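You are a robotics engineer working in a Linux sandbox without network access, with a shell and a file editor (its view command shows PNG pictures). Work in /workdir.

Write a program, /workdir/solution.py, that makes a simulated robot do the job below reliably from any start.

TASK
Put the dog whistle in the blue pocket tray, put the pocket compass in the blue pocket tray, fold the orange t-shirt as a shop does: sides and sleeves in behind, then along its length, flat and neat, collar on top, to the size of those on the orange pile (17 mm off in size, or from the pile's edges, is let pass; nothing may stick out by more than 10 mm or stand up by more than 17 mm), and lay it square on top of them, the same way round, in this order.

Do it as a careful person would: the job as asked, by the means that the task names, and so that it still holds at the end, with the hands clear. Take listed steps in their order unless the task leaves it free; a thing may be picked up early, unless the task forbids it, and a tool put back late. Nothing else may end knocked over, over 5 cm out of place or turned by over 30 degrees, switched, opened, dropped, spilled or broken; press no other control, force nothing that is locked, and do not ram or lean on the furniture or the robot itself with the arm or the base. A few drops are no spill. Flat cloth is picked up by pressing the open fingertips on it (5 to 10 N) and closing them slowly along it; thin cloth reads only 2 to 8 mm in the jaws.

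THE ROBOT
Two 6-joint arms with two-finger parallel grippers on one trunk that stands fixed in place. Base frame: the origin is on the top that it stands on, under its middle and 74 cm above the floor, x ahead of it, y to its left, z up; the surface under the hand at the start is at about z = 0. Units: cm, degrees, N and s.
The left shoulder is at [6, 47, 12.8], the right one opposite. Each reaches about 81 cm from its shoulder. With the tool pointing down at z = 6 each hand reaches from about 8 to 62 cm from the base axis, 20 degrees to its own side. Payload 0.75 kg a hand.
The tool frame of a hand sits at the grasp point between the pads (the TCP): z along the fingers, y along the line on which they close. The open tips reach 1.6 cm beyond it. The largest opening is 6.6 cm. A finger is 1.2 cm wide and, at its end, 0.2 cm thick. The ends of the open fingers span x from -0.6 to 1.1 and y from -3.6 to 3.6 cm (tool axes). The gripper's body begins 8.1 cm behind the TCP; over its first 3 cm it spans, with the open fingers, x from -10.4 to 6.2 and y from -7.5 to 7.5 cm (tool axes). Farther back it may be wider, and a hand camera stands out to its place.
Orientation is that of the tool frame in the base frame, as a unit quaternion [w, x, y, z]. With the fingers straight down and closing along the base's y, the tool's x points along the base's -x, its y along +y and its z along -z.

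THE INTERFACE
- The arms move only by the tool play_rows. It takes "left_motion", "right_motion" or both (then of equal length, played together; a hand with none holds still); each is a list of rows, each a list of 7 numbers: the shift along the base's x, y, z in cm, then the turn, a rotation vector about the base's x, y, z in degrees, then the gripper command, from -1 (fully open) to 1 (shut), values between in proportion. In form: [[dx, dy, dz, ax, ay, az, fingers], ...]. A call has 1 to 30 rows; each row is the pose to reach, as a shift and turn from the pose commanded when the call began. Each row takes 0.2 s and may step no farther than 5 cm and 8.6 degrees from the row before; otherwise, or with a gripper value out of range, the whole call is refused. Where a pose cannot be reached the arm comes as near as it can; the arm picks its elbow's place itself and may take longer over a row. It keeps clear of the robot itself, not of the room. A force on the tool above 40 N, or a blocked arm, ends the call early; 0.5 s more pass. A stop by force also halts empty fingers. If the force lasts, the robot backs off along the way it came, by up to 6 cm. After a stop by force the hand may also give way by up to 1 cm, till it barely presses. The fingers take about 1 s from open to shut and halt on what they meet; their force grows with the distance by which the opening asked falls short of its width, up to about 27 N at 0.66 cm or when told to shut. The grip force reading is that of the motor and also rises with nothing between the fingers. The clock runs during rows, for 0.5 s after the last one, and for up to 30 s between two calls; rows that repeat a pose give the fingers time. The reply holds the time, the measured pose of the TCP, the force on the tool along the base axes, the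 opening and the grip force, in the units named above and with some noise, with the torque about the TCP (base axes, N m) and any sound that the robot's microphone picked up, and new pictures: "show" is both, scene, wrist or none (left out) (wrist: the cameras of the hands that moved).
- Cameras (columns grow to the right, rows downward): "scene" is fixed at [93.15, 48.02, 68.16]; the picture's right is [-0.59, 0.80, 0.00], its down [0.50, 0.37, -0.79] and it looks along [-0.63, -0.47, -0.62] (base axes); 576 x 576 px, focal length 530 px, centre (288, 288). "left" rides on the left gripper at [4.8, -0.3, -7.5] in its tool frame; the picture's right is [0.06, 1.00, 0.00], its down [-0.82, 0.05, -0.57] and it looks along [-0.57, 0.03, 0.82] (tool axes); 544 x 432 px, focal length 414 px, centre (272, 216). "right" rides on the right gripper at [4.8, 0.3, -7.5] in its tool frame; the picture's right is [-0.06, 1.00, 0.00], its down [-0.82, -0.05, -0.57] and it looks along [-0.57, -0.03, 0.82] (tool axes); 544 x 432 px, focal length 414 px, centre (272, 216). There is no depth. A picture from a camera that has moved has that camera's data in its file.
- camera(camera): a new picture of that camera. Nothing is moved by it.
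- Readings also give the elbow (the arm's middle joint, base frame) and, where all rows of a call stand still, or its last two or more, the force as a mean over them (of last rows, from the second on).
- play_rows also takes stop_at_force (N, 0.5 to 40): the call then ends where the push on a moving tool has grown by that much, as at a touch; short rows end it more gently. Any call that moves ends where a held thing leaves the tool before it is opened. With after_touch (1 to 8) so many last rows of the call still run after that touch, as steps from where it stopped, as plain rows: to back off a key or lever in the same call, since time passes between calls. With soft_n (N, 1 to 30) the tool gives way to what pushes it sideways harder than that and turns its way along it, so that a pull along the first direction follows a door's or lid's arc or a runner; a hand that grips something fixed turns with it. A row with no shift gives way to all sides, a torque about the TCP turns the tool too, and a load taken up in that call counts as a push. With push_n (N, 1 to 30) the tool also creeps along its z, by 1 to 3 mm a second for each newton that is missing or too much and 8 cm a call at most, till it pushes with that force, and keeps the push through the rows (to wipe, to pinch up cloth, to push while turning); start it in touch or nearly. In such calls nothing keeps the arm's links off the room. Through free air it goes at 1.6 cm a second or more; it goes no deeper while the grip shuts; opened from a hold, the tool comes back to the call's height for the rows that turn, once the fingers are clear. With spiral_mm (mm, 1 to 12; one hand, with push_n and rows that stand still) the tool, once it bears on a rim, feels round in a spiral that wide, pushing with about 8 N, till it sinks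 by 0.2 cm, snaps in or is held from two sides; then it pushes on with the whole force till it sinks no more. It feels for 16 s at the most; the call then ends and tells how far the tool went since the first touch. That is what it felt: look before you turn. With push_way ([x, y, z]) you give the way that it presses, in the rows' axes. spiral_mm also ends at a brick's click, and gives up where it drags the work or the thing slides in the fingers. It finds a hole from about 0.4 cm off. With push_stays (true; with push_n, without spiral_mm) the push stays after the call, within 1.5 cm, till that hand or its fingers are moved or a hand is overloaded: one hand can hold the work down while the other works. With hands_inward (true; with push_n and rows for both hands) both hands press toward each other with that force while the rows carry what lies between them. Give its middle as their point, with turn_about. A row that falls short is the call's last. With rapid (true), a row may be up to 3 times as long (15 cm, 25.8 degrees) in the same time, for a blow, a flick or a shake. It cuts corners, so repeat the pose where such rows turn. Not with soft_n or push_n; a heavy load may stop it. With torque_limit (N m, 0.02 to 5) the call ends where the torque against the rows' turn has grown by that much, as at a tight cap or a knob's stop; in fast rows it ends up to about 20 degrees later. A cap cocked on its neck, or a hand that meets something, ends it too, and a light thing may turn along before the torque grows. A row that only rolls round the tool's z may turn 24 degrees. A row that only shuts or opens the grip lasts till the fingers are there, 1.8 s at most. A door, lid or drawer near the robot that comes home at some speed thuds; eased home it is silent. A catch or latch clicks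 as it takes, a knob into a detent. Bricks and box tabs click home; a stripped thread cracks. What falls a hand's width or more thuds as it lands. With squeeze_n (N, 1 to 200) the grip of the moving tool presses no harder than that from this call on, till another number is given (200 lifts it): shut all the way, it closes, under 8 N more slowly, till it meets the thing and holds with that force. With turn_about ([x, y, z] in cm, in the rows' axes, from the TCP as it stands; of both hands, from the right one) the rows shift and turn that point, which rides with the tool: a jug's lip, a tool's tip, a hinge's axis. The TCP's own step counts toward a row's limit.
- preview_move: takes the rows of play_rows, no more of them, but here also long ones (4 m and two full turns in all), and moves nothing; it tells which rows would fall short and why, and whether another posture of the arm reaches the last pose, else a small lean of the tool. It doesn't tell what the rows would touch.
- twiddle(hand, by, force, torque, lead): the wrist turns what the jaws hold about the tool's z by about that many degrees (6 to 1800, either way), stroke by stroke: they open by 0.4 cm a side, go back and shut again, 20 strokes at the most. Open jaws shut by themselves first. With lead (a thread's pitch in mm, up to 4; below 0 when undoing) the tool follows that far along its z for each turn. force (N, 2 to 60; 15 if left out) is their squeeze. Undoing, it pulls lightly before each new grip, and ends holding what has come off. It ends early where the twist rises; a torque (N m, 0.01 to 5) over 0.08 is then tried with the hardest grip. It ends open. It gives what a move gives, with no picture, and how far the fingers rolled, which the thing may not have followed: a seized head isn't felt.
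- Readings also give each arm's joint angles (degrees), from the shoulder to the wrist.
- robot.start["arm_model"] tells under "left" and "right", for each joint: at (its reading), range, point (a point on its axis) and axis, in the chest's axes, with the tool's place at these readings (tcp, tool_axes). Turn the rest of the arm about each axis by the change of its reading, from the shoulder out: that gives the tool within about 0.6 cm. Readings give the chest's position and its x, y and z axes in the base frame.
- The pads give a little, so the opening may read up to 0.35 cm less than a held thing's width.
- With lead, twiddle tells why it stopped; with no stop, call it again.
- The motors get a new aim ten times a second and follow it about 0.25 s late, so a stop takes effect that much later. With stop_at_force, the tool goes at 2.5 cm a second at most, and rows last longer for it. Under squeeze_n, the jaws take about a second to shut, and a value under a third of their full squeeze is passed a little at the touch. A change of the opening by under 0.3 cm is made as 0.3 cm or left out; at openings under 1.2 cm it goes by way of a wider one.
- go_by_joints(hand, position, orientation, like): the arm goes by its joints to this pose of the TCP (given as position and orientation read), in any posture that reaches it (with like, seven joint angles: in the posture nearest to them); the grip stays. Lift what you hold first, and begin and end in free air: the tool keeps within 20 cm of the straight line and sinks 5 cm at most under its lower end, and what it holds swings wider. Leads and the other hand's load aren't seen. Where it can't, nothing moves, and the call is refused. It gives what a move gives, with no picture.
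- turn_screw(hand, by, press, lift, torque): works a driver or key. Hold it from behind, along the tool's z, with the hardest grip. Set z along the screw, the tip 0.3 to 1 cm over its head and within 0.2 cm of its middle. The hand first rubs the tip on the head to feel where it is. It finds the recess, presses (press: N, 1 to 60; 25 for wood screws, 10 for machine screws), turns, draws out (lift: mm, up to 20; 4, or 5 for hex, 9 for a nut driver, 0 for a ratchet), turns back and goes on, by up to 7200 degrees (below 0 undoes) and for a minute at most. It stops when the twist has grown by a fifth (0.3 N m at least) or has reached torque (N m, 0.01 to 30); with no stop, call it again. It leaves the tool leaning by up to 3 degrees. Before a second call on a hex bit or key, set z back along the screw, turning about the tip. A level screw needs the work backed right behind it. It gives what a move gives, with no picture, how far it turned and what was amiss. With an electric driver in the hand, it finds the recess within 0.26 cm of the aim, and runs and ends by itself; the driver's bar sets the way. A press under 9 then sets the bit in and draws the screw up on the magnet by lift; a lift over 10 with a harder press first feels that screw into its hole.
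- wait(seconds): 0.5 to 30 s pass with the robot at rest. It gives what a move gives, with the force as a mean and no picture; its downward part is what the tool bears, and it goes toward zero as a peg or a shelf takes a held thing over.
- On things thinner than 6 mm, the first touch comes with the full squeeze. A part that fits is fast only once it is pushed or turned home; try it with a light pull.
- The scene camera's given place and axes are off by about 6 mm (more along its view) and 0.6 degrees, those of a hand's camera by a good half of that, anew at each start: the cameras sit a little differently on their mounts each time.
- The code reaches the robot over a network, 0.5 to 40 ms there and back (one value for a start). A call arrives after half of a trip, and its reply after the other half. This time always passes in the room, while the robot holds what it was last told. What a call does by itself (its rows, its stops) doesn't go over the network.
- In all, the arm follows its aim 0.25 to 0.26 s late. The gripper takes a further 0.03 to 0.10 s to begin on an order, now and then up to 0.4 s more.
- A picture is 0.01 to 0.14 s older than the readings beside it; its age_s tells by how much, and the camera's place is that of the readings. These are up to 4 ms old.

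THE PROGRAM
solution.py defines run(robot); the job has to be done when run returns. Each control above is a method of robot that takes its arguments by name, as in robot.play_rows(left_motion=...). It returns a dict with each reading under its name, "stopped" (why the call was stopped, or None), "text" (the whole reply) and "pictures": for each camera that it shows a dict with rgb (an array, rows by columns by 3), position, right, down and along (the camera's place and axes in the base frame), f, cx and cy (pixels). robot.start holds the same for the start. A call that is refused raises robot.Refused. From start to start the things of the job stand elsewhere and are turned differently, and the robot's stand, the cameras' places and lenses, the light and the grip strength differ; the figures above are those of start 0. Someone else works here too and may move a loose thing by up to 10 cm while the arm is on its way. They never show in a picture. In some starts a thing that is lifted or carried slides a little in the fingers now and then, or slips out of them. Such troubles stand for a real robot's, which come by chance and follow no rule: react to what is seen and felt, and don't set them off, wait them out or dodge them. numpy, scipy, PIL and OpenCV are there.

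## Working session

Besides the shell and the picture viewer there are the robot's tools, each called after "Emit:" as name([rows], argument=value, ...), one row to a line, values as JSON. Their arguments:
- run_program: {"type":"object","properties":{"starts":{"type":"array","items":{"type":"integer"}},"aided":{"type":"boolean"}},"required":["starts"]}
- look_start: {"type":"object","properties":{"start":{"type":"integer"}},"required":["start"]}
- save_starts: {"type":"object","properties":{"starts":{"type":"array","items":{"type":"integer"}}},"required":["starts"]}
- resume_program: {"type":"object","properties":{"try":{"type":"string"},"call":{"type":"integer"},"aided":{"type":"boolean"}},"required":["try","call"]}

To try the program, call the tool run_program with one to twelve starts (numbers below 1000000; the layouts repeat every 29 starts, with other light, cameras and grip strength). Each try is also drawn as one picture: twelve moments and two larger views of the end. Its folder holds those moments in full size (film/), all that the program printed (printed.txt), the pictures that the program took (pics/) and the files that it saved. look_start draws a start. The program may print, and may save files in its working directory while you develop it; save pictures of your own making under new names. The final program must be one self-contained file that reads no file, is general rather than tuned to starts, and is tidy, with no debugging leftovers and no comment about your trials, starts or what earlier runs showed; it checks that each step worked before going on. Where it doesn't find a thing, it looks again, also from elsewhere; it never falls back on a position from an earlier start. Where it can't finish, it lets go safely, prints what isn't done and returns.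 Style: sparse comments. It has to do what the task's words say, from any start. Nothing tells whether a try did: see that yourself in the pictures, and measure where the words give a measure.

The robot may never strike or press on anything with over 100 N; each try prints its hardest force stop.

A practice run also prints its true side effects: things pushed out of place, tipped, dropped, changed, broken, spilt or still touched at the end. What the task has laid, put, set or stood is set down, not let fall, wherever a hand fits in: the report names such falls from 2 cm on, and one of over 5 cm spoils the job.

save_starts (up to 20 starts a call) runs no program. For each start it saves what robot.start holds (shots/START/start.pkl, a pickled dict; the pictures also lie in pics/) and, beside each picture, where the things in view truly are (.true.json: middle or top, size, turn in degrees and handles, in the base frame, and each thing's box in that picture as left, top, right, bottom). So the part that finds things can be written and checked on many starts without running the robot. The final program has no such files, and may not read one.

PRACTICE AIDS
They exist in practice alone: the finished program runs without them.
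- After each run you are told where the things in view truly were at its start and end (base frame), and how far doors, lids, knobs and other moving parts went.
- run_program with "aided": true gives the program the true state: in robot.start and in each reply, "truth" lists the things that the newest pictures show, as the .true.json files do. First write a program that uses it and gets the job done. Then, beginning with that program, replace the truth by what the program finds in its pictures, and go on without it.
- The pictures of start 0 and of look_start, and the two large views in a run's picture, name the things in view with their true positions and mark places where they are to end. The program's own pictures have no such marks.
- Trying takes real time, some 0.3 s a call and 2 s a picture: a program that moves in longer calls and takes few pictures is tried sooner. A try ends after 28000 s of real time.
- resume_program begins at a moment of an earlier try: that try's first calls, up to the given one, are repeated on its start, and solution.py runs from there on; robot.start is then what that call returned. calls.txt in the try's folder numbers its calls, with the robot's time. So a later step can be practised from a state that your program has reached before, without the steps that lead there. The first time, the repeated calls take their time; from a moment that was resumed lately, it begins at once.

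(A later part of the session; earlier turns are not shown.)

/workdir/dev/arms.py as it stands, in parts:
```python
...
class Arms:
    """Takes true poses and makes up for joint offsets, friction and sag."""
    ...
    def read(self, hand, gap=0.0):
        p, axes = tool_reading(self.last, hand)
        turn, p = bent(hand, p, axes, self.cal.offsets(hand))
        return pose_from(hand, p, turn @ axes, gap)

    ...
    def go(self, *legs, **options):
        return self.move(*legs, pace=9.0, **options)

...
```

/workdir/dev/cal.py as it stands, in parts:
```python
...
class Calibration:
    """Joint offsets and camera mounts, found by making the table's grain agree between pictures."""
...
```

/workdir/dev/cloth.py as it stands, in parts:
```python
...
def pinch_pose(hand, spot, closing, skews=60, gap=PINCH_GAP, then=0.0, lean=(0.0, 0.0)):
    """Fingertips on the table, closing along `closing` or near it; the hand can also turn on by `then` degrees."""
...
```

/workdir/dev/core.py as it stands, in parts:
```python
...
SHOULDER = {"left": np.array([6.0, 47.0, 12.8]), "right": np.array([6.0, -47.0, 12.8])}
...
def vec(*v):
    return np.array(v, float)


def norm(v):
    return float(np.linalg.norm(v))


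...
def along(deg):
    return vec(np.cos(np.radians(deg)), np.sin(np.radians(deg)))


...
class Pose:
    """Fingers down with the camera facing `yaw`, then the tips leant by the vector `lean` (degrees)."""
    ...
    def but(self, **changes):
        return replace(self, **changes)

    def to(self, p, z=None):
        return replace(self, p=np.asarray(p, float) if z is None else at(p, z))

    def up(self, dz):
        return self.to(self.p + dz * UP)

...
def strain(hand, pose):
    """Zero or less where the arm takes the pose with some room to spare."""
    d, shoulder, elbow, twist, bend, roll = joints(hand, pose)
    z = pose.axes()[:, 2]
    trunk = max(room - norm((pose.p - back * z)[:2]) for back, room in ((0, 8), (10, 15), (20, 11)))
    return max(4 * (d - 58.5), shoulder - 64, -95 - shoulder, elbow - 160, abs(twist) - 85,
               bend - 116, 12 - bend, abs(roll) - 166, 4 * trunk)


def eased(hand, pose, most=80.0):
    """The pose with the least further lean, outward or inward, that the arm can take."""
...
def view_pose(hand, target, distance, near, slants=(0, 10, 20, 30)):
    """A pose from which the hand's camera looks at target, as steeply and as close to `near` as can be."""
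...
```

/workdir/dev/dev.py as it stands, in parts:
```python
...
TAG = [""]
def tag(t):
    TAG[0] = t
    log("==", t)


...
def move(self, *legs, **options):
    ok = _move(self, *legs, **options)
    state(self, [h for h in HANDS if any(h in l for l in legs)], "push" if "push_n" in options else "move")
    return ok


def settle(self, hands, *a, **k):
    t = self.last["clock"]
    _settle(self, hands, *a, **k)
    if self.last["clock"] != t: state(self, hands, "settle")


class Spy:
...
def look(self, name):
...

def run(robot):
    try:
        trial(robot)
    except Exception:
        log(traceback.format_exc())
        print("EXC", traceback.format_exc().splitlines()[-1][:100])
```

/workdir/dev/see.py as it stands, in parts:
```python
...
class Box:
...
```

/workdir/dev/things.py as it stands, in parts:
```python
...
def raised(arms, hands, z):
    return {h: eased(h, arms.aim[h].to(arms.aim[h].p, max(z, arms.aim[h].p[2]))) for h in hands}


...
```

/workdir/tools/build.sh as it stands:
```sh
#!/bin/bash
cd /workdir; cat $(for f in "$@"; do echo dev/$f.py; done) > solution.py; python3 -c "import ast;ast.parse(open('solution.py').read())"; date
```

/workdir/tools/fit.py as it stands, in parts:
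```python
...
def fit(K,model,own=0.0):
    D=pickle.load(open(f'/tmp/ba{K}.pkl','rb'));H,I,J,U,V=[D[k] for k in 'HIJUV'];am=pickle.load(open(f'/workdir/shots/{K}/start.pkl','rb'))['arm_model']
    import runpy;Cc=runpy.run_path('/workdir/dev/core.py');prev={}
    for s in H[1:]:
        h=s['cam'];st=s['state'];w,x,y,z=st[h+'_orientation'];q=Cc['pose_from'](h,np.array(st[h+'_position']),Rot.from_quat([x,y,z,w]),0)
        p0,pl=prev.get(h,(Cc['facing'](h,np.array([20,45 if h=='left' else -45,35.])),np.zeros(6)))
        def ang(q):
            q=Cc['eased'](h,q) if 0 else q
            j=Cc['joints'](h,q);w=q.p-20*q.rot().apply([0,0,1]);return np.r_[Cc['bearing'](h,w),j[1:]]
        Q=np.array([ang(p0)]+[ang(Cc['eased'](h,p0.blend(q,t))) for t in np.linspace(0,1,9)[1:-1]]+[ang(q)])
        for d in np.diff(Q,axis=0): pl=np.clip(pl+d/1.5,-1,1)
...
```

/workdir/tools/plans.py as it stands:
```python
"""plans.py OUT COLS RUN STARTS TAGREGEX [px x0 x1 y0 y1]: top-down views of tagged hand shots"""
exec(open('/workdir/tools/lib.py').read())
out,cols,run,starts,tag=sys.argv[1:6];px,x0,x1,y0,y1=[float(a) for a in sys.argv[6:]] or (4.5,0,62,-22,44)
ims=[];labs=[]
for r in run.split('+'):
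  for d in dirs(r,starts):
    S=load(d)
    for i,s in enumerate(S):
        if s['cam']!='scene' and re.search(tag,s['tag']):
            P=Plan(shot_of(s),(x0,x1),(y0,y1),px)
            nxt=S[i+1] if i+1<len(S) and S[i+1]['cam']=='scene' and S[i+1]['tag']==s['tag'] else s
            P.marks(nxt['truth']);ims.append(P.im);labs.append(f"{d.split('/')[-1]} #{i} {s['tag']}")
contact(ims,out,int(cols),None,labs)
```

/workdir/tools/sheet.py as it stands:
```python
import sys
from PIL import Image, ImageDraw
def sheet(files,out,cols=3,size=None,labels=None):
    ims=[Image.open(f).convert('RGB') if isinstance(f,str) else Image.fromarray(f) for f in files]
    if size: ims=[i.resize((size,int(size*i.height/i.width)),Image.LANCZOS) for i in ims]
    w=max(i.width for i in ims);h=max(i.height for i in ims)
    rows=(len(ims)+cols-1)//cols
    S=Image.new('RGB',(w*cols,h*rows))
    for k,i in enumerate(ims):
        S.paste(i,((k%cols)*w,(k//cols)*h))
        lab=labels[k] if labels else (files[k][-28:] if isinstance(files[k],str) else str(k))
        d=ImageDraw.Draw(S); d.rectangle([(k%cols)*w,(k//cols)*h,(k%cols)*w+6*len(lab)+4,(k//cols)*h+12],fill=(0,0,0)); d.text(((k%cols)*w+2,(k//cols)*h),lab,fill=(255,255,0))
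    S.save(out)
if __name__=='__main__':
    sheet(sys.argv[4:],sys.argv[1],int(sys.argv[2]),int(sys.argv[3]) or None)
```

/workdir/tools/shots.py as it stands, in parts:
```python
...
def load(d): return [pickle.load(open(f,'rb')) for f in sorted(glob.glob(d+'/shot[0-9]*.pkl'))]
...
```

View /workdir/view/a.png

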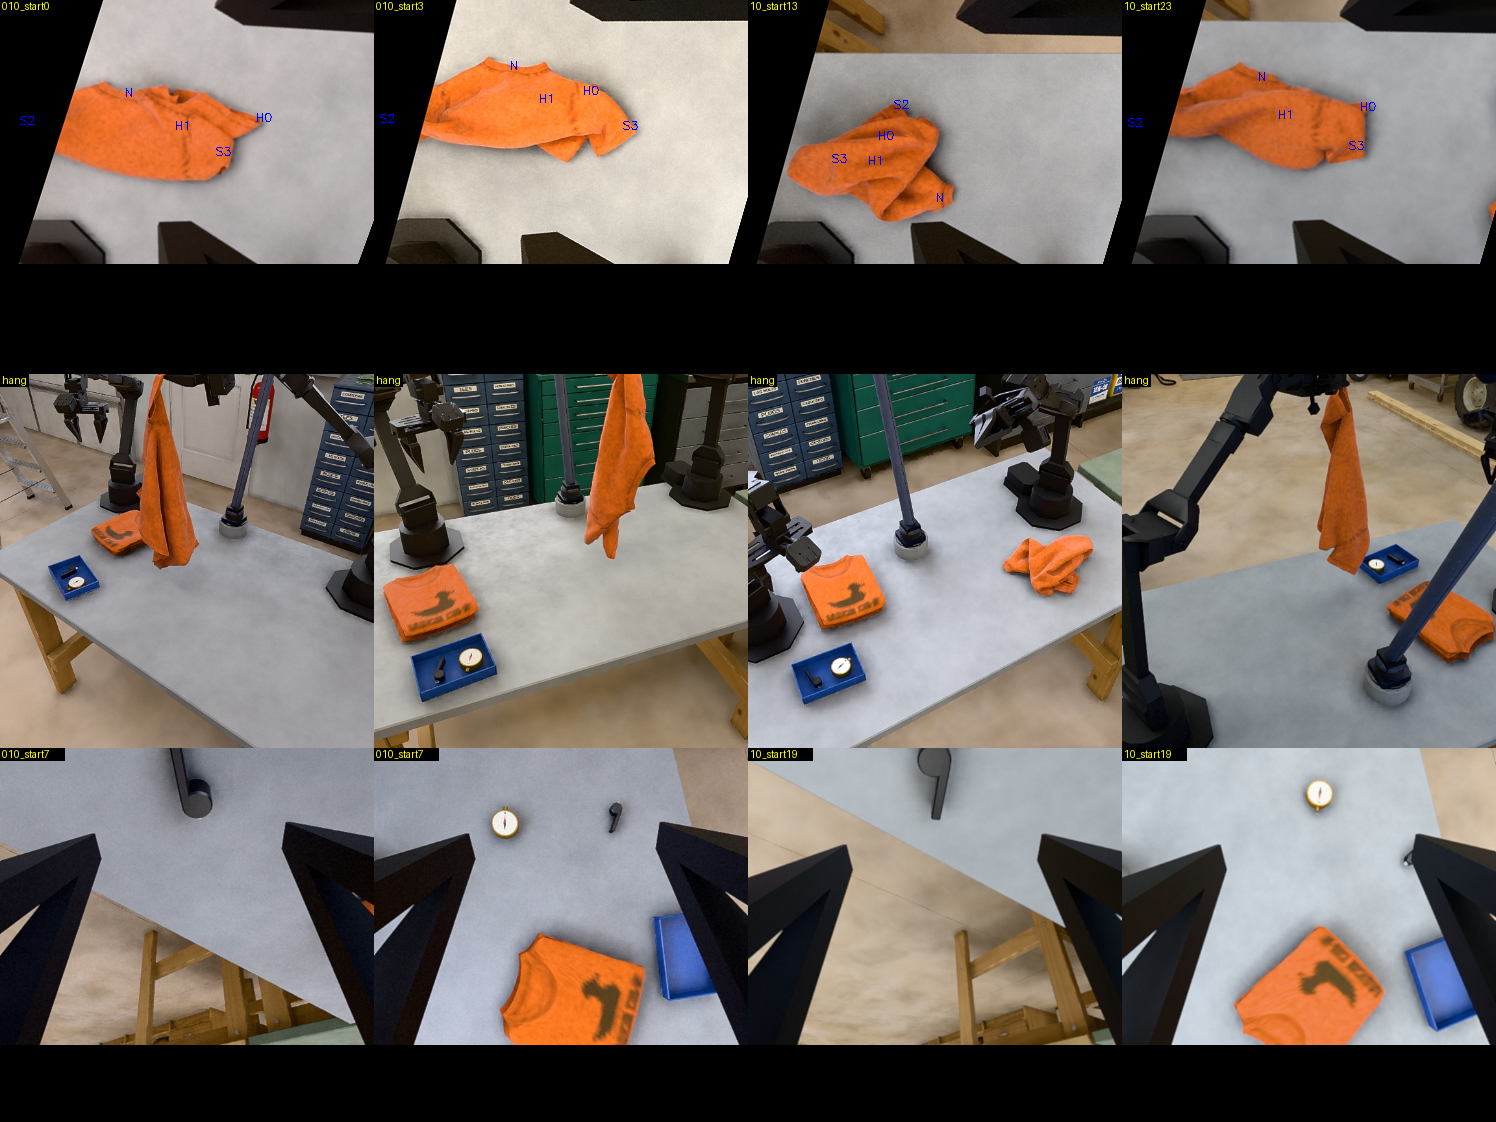

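```bash
cd /workdir && sed -n '/^end /,/== hang/p' runs/010_start13/log.txt | cut -c1-260 | head; sed -n '/== stow/,/== heap/p' runs/010_start23/log.txt | grep -v "^   shot" | sed 's/ tr=\[[^]]*\]//g; s/ r=[0-9]*//;s/ e=\[[^]]*\]//g;s/ F=\[[^]]*\]//g' | cut -c1-130 | awk '{printf "%s;", $0} END{print ""}' | cut -c1-1800
```

```text
end (array([35.5, 31.5]), array([-1., -0.])) [37.  28.3  0.3]
 t=93.0 r=206 move l p=[17.6 39.2 54. ] e=[0. 0. 0.] tr=[ 0.7 -0.6  0.1] F=[ -1.   1. -13.] w=6.6
    left hand out of reach, approached as far as the arm can: row 1 (row 1: joint 6 at its end (1 is at the shoulder); short by 0.7 cm and 2.0 degrees)
 t=94.2 r=208 push l p=[17.9 38.5 53.6] e=[0. 0. 0.] tr=[ 0.7 -0.6  0.1] F=[ 2. -1. 13.] w=4.2
    left hand out of reach, approached as far as the arm can: row 1 (row 1: the arm can't take that pose from this posture; short by 0.9 cm and 4.0 degrees)
 t=109.8 r=227 move l p=[32.9 -1.3 54.8] e=[-0.4  0.4  0.4] tr=[ 0.8 -0.7 -0.1] F=[ -7.  12. -15.] w=0.0
travel {'left': 55}
== hang
== stow; t=53.9 move r p=[ 26.7 -29.7  30.1] w=6.59; t=56.6 move r p=[25.1 -5.9 13.1] w=6.59; t=60.1 move r p=[26.6 -3.8  4.4] w=4.75; t=61.0 move r p=[26.6 -3.9  1.8] w=4.75; t=63.0 move r p=[26.7 -3.8 11.2] w=1.9; t=65.0 move r p=[ 36.4 -25.    6.1] w=1.9; t=66.1 move r p=[ 36.4 -25.    2.4] w=1.9; t=68.3 move r p=[ 36.4 -25.   11.3] w=3.11; t=69.7 move r p=[ 26.8 -29.6  30.2] w=6.59; t=71.8 move r p=[ 26.7 -29.7  30.5] w=6.59; t=74.8 move r p=[14.5  5.1 12.5] w=6.59; t=78.3 move r p=[15.1  8.1  4.3] w=6.29; t=79.2 move r p=[15.1  8.1  1.8] w=6.29; t=81.6 move r p=[15.1  8.1 11.1] w=0.0; t=84.0 move r p=[ 26.5 -29.6  30.2] w=6.59; t=86.2 move r p=[ 26.7 -29.9  30.3] w=6.59; t=89.1 move r p=[15.   4.9 13.1] w=6.59; t=92.9 move r p=[ 36.1 -15.8  42.6] w=6.59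; t=95.5 move r p=[ 35.5 -33.6  43.3] w=6.59; t=98.0 move r p=[ 41.8 -27.3  42.3] w=6.59; t=100.6 move r p=[29.8 -4.3 40.5] w=6.59; t=104.5 move r p=[12.4  6.4 19.2] w=6.59;    right hand out of reach, approached as far as the arm can: row 9 (row 9: the arm is stretched; short by 4.2 cm and 14.0 degree; t=107.8 move r p=[ 7.1 11.7  4.3] w=6.59; t=108.7 move r p=[ 7.2 11.6  1.7] w=6.57; t=109.5 settle r p=[ 7.2 11.7  1.7] w=6.57; t=111.4 move r p=[ 7.2 12.  11.6] w=4.65; t=114.1 move r p=[ 35.7 -18.7   6.1] w=4.63; t=114.8 settle r p=[ 36.1 -18.4   5.5] w=4.63; t=116.0 move r p=[ 36.4 -18.1   2.3] w=4.63; t=118.2 move r p=[ 36.6 -18.   11.3] w=5.84; t=119.5 move r p=[ 26.7 -29.3  29.9] w=6.59;right -9.219143323238697;== heap;
```

```bash
cd /workdir
grep -n "camera\|wait" runs/010_start3/calls.txt | sed -n '38,50p' | cut -c1-120; grep "shot 2[0-3]" runs/010_start3/log.txt; python3 -c "
import pickle;s=pickle.load(open('shots/0/start.pkl','rb'));print([(j['range']) for j in s['arm_model']['left']['joints']] if 'joints' in s['arm_model']['left'] else s['arm_model']['left'])"
```

```text
74:74 127.2 s camera
78:78 136.8 s wait
79:79 136.8 s camera
80:80 136.9 s camera
85:85 148.3 s wait
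86:86 148.3 s camera
90:90 157.9 s wait
91:91 157.9 s camera
92:92 158.1 s camera
96:96 169.6 s wait
97:97 169.6 s camera
101:101 176.0 s wait
102:102 176.0 s camera
   shot 20 right bundle t=112.0
   shot 21 scene hang t=127.2
   shot 22 left diag t=136.8
   shot 23 scene diag t=136.8
{'at': [39.06, 1.26, 0.0, 88.35, 0.0, 91.02, 38.94], 'range': [[-175.0, 175.0], [-104.0, 70.0], [0.0, 0.0], [2.0, 178.0], [-175.0, 175.0], [-105.0, 126.0], [-175.0, 175.0]], 'point': [[6.0, 47.0, -4.8], [6.0, 47.0, 0.0], [6.0, 47.0, 0.0], [11.13, 42.83, 29.87], [26.66, 30.23, 30.0], [34.43, 23.93, 30.07], [34.34, 24.0, 19.6]], 'axis': [[0.0, 0.0, -1.0], [0.6302, 0.7764, 0.0], [0.0, 0.0, 0.0], [0.6302, 0.7764, 0.0], [-0.7764, 0.6302, -0.0069], [0.6302, 0.7764, 0.0], [0.0084, -0.0069, 0.9999]], 'slides': [False, False, False, False, False, False, False], 'tcp': [34.27, 24.06, 10.1], 'tool_axes': [[-1.0, 0.0014, 0.0077], [0.0014, 1.0, 0.0068], [-0.0076, 0.0069, -0.9999]]}
```

```bash
cd /workdir && python3 - <<'E'
p='dev/core.py';s=open(p).read()
s=s.replace("bend - 116, 12 - bend, abs(roll) - 166, 4 * trunk)","bend - 116, 12 - bend, abs(roll) - 164, 4 * trunk, 4 * (9 - overhang))")
s=s.replace("""    return max(4 * (d - 58.5)""","""    overhang = norm((pose.p - 20 * z - SHOULDER[hand])[:2])
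    return max(4 * (d - 58.5)""")
open(p,'w').write(s)
p='dev/dev.py';s=open(p).read()
s=s.replace("def run(robot):",'''def resumed(robot, folder, n):
    A = Arms.__new__(Arms)
    d = pickle.load(open(f"/workdir/runs/{folder}/arms{n:03d}.pkl", "rb"))
    A.robot, A.last, A.settled, A.cal = Spy(robot), robot.start, True, Calibration()
    A.cal.errors, A.way, A.trim, A.sent = d["errors"], d["way"], d["trim"], d["sent"]
    A.aim = {h: Pose(**q) for h, q in d["aim"].items()}
    A.look("scene")
    T = [t for t in A.truth if t["name"].startswith("folded")]
    T.sort(key=lambda t: -t["centre"][2])
    return A, Box(vec(*T[0]["centre"][:2]), along(T[0]["yaw"] - 90), vec(22.9, 18.9))


def run(robot):''')
open(p,'w').write(s)
E
cat > dev/e10.py <<'E'


def trial(robot):
    A, pile = resumed(robot, '010_start3', 22)
    for push, gap, spot in ((2, 2.4, (33.0, 22.5)), (6, 3.2, (33.6, 4.5))):
        h = 'left' if spot[1] > 10 else 'right'
        q = pinch_pose(h, vec(*spot), vec(0, 1), 20, gap=gap)
        A.go(raised(A, [h], 12), {h: eased(h, q.up(9))}, {h: q.up(2.6), "pace": 3.5})
        A.settle([h], 0.3, (1, 1, 0))
        tag('over'); A.look(h)
        A.move({h: q.up(0.7)}, {h: q.up(0.6), "rows": 3}, {h: q.up(0.6).but(gap=0)}, push_n=push)
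        A.move({h: A.aim[h].to(A.aim[h].p + vec(-5, 0, 7))})
        tag('lift'); A.look('scene'); A.look(h)
E
tools/build.sh core cal arms see things shirt cloth fold dev e10
```

```text
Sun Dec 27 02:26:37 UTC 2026
```

Emit:
resume_program(try="010_start3", call=78, aided=true)

```text
start 3: the program ran to its end; ended at 158 s after 18 calls; force stops 0; side effects: youth tee is still touched; picture: runs/011_start3/film.png
truly, at the start (base frame, cm): dog whistle middle [34.3, -31.4, 0.9], turned -172.0 degrees; blue pocket tray top [53.2, -45.6, 0.4], turned 96.0 degrees; pocket compass middle [43.5, -10.2, 0.9], turned -25.0 degrees; orange t-shirt middle [39.5, 13.8, 2.2], its own corners (two of the hem, then the upper outer ends) [[43.9, 12.7, 0.1], [39.8, 15.3, 2.2], [48.9, 8.8, 0.3], [41.2, 21.7, 0.1]], the middle of its top edge [31.1, 4.3, 0.4], 24% lying open; folded orange t-shirt middle [31.7, -48.0, 3.1], turned 101.0 degrees; folded orange t-shirt middle [30.6, -49.3, 1.0], turned 98.0 degrees; pocket tray middle [53.2, -45.6, 1.4], turned 96.0 degrees
truly, at the end (base frame, cm): dog whistle middle [53.5, -47.9, 1.3], turned 153.0 degrees; blue pocket tray top [53.2, -45.6, 0.4], turned 96.0 degrees; pocket compass middle [53.0, -42.0, 1.3], turned -115.0 degrees; orange t-shirt middle [29.4, 13.1, 1.4], its own corners (two of the hem, then the upper outer ends) [[38.4, -3.5, 0.4], [47.3, 25.0, 1.1], [29.7, 35.7, 1.3], [24.3, -9.8, 0.4]], the middle of its top edge [31.8, 10.4, 3.8], 59% lying open
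```

```bash
cd /workdir; grep "push\|shirt" runs/011_start3/log.txt | cut -c1-150; python3 tools/shots.py view/a.png 3 500 011 3 left,right,scene 'over|lift'
```

```text
 t=146.8 r=400 push l p=[33.2 22.6  1.9] e=[0. 0. 0.] tr=[ 0.3 -0.6  0.1] F=[-2.  2.  7.] w=0.0
 t=155.6 r=443 push r p=[33.5  4.9  1.7] e=[0. 0. 0.] tr=[-0.2  0.1  0.9] F=[-1. -1.  8.] w=0.24
```

View /workdir/view/a.png

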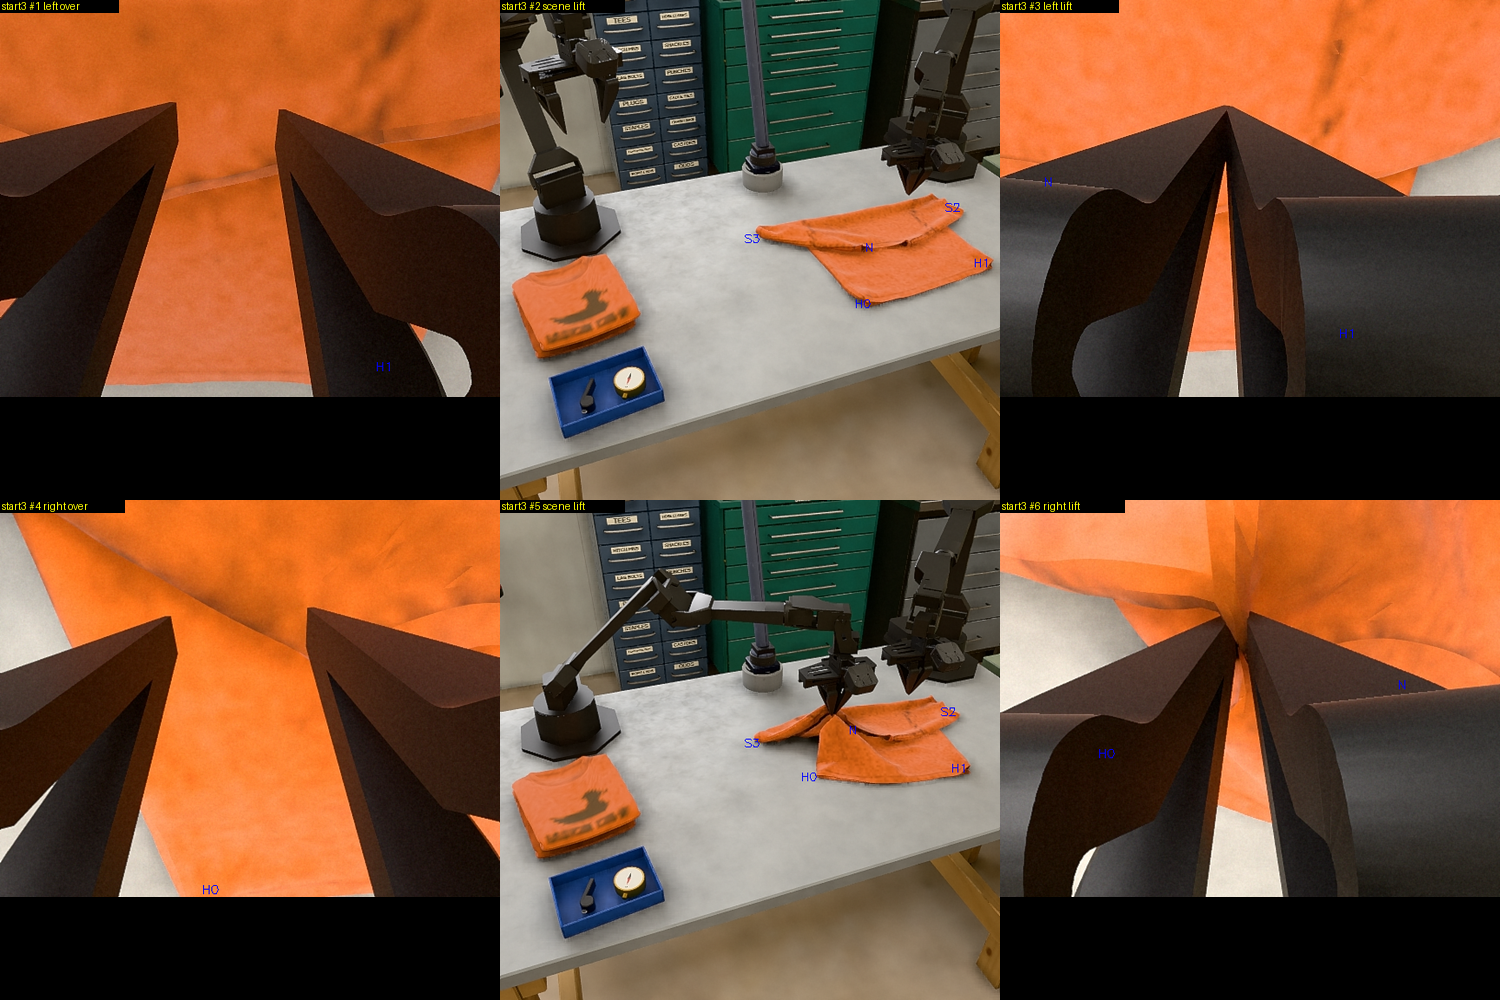

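```bash
cd /workdir; python3 tools/shots.py view/a.png 3 520 010 0,3,23 scene 'hang' 1
```

```text
(no output)
```

View /workdir/view/a.png

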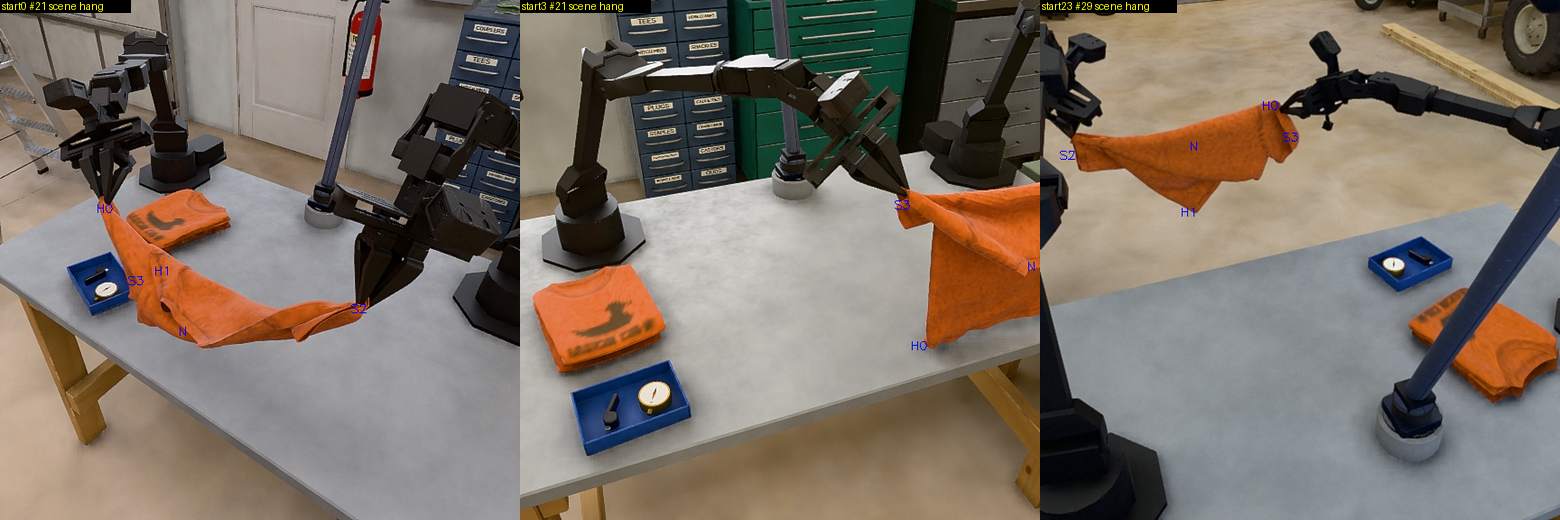

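```bash
cd /workdir && python3 - <<'E'
import pickle,glob
for f in sorted(glob.glob('runs/010_start0/shot0*.pkl'))[20:]:
    s=pickle.load(open(f,'rb'))
    if s['state'].get('stopped'): print(s['state']['stopped']);break
print(s['state']['text'][:900])
E
grep -h "force on the tool passed" -r runs/*/printed.txt runs/*/calls.txt 2>/dev/null | head -3 | cut -c1-500; grep -h STOP runs/006*/log.txt | head -2
```

```text
taken
   STOP stopped in row 13 (right hand): the force on the tool passed its limit at 40 N (the readings are from after the stop); the commanded pose is now the measured one
```

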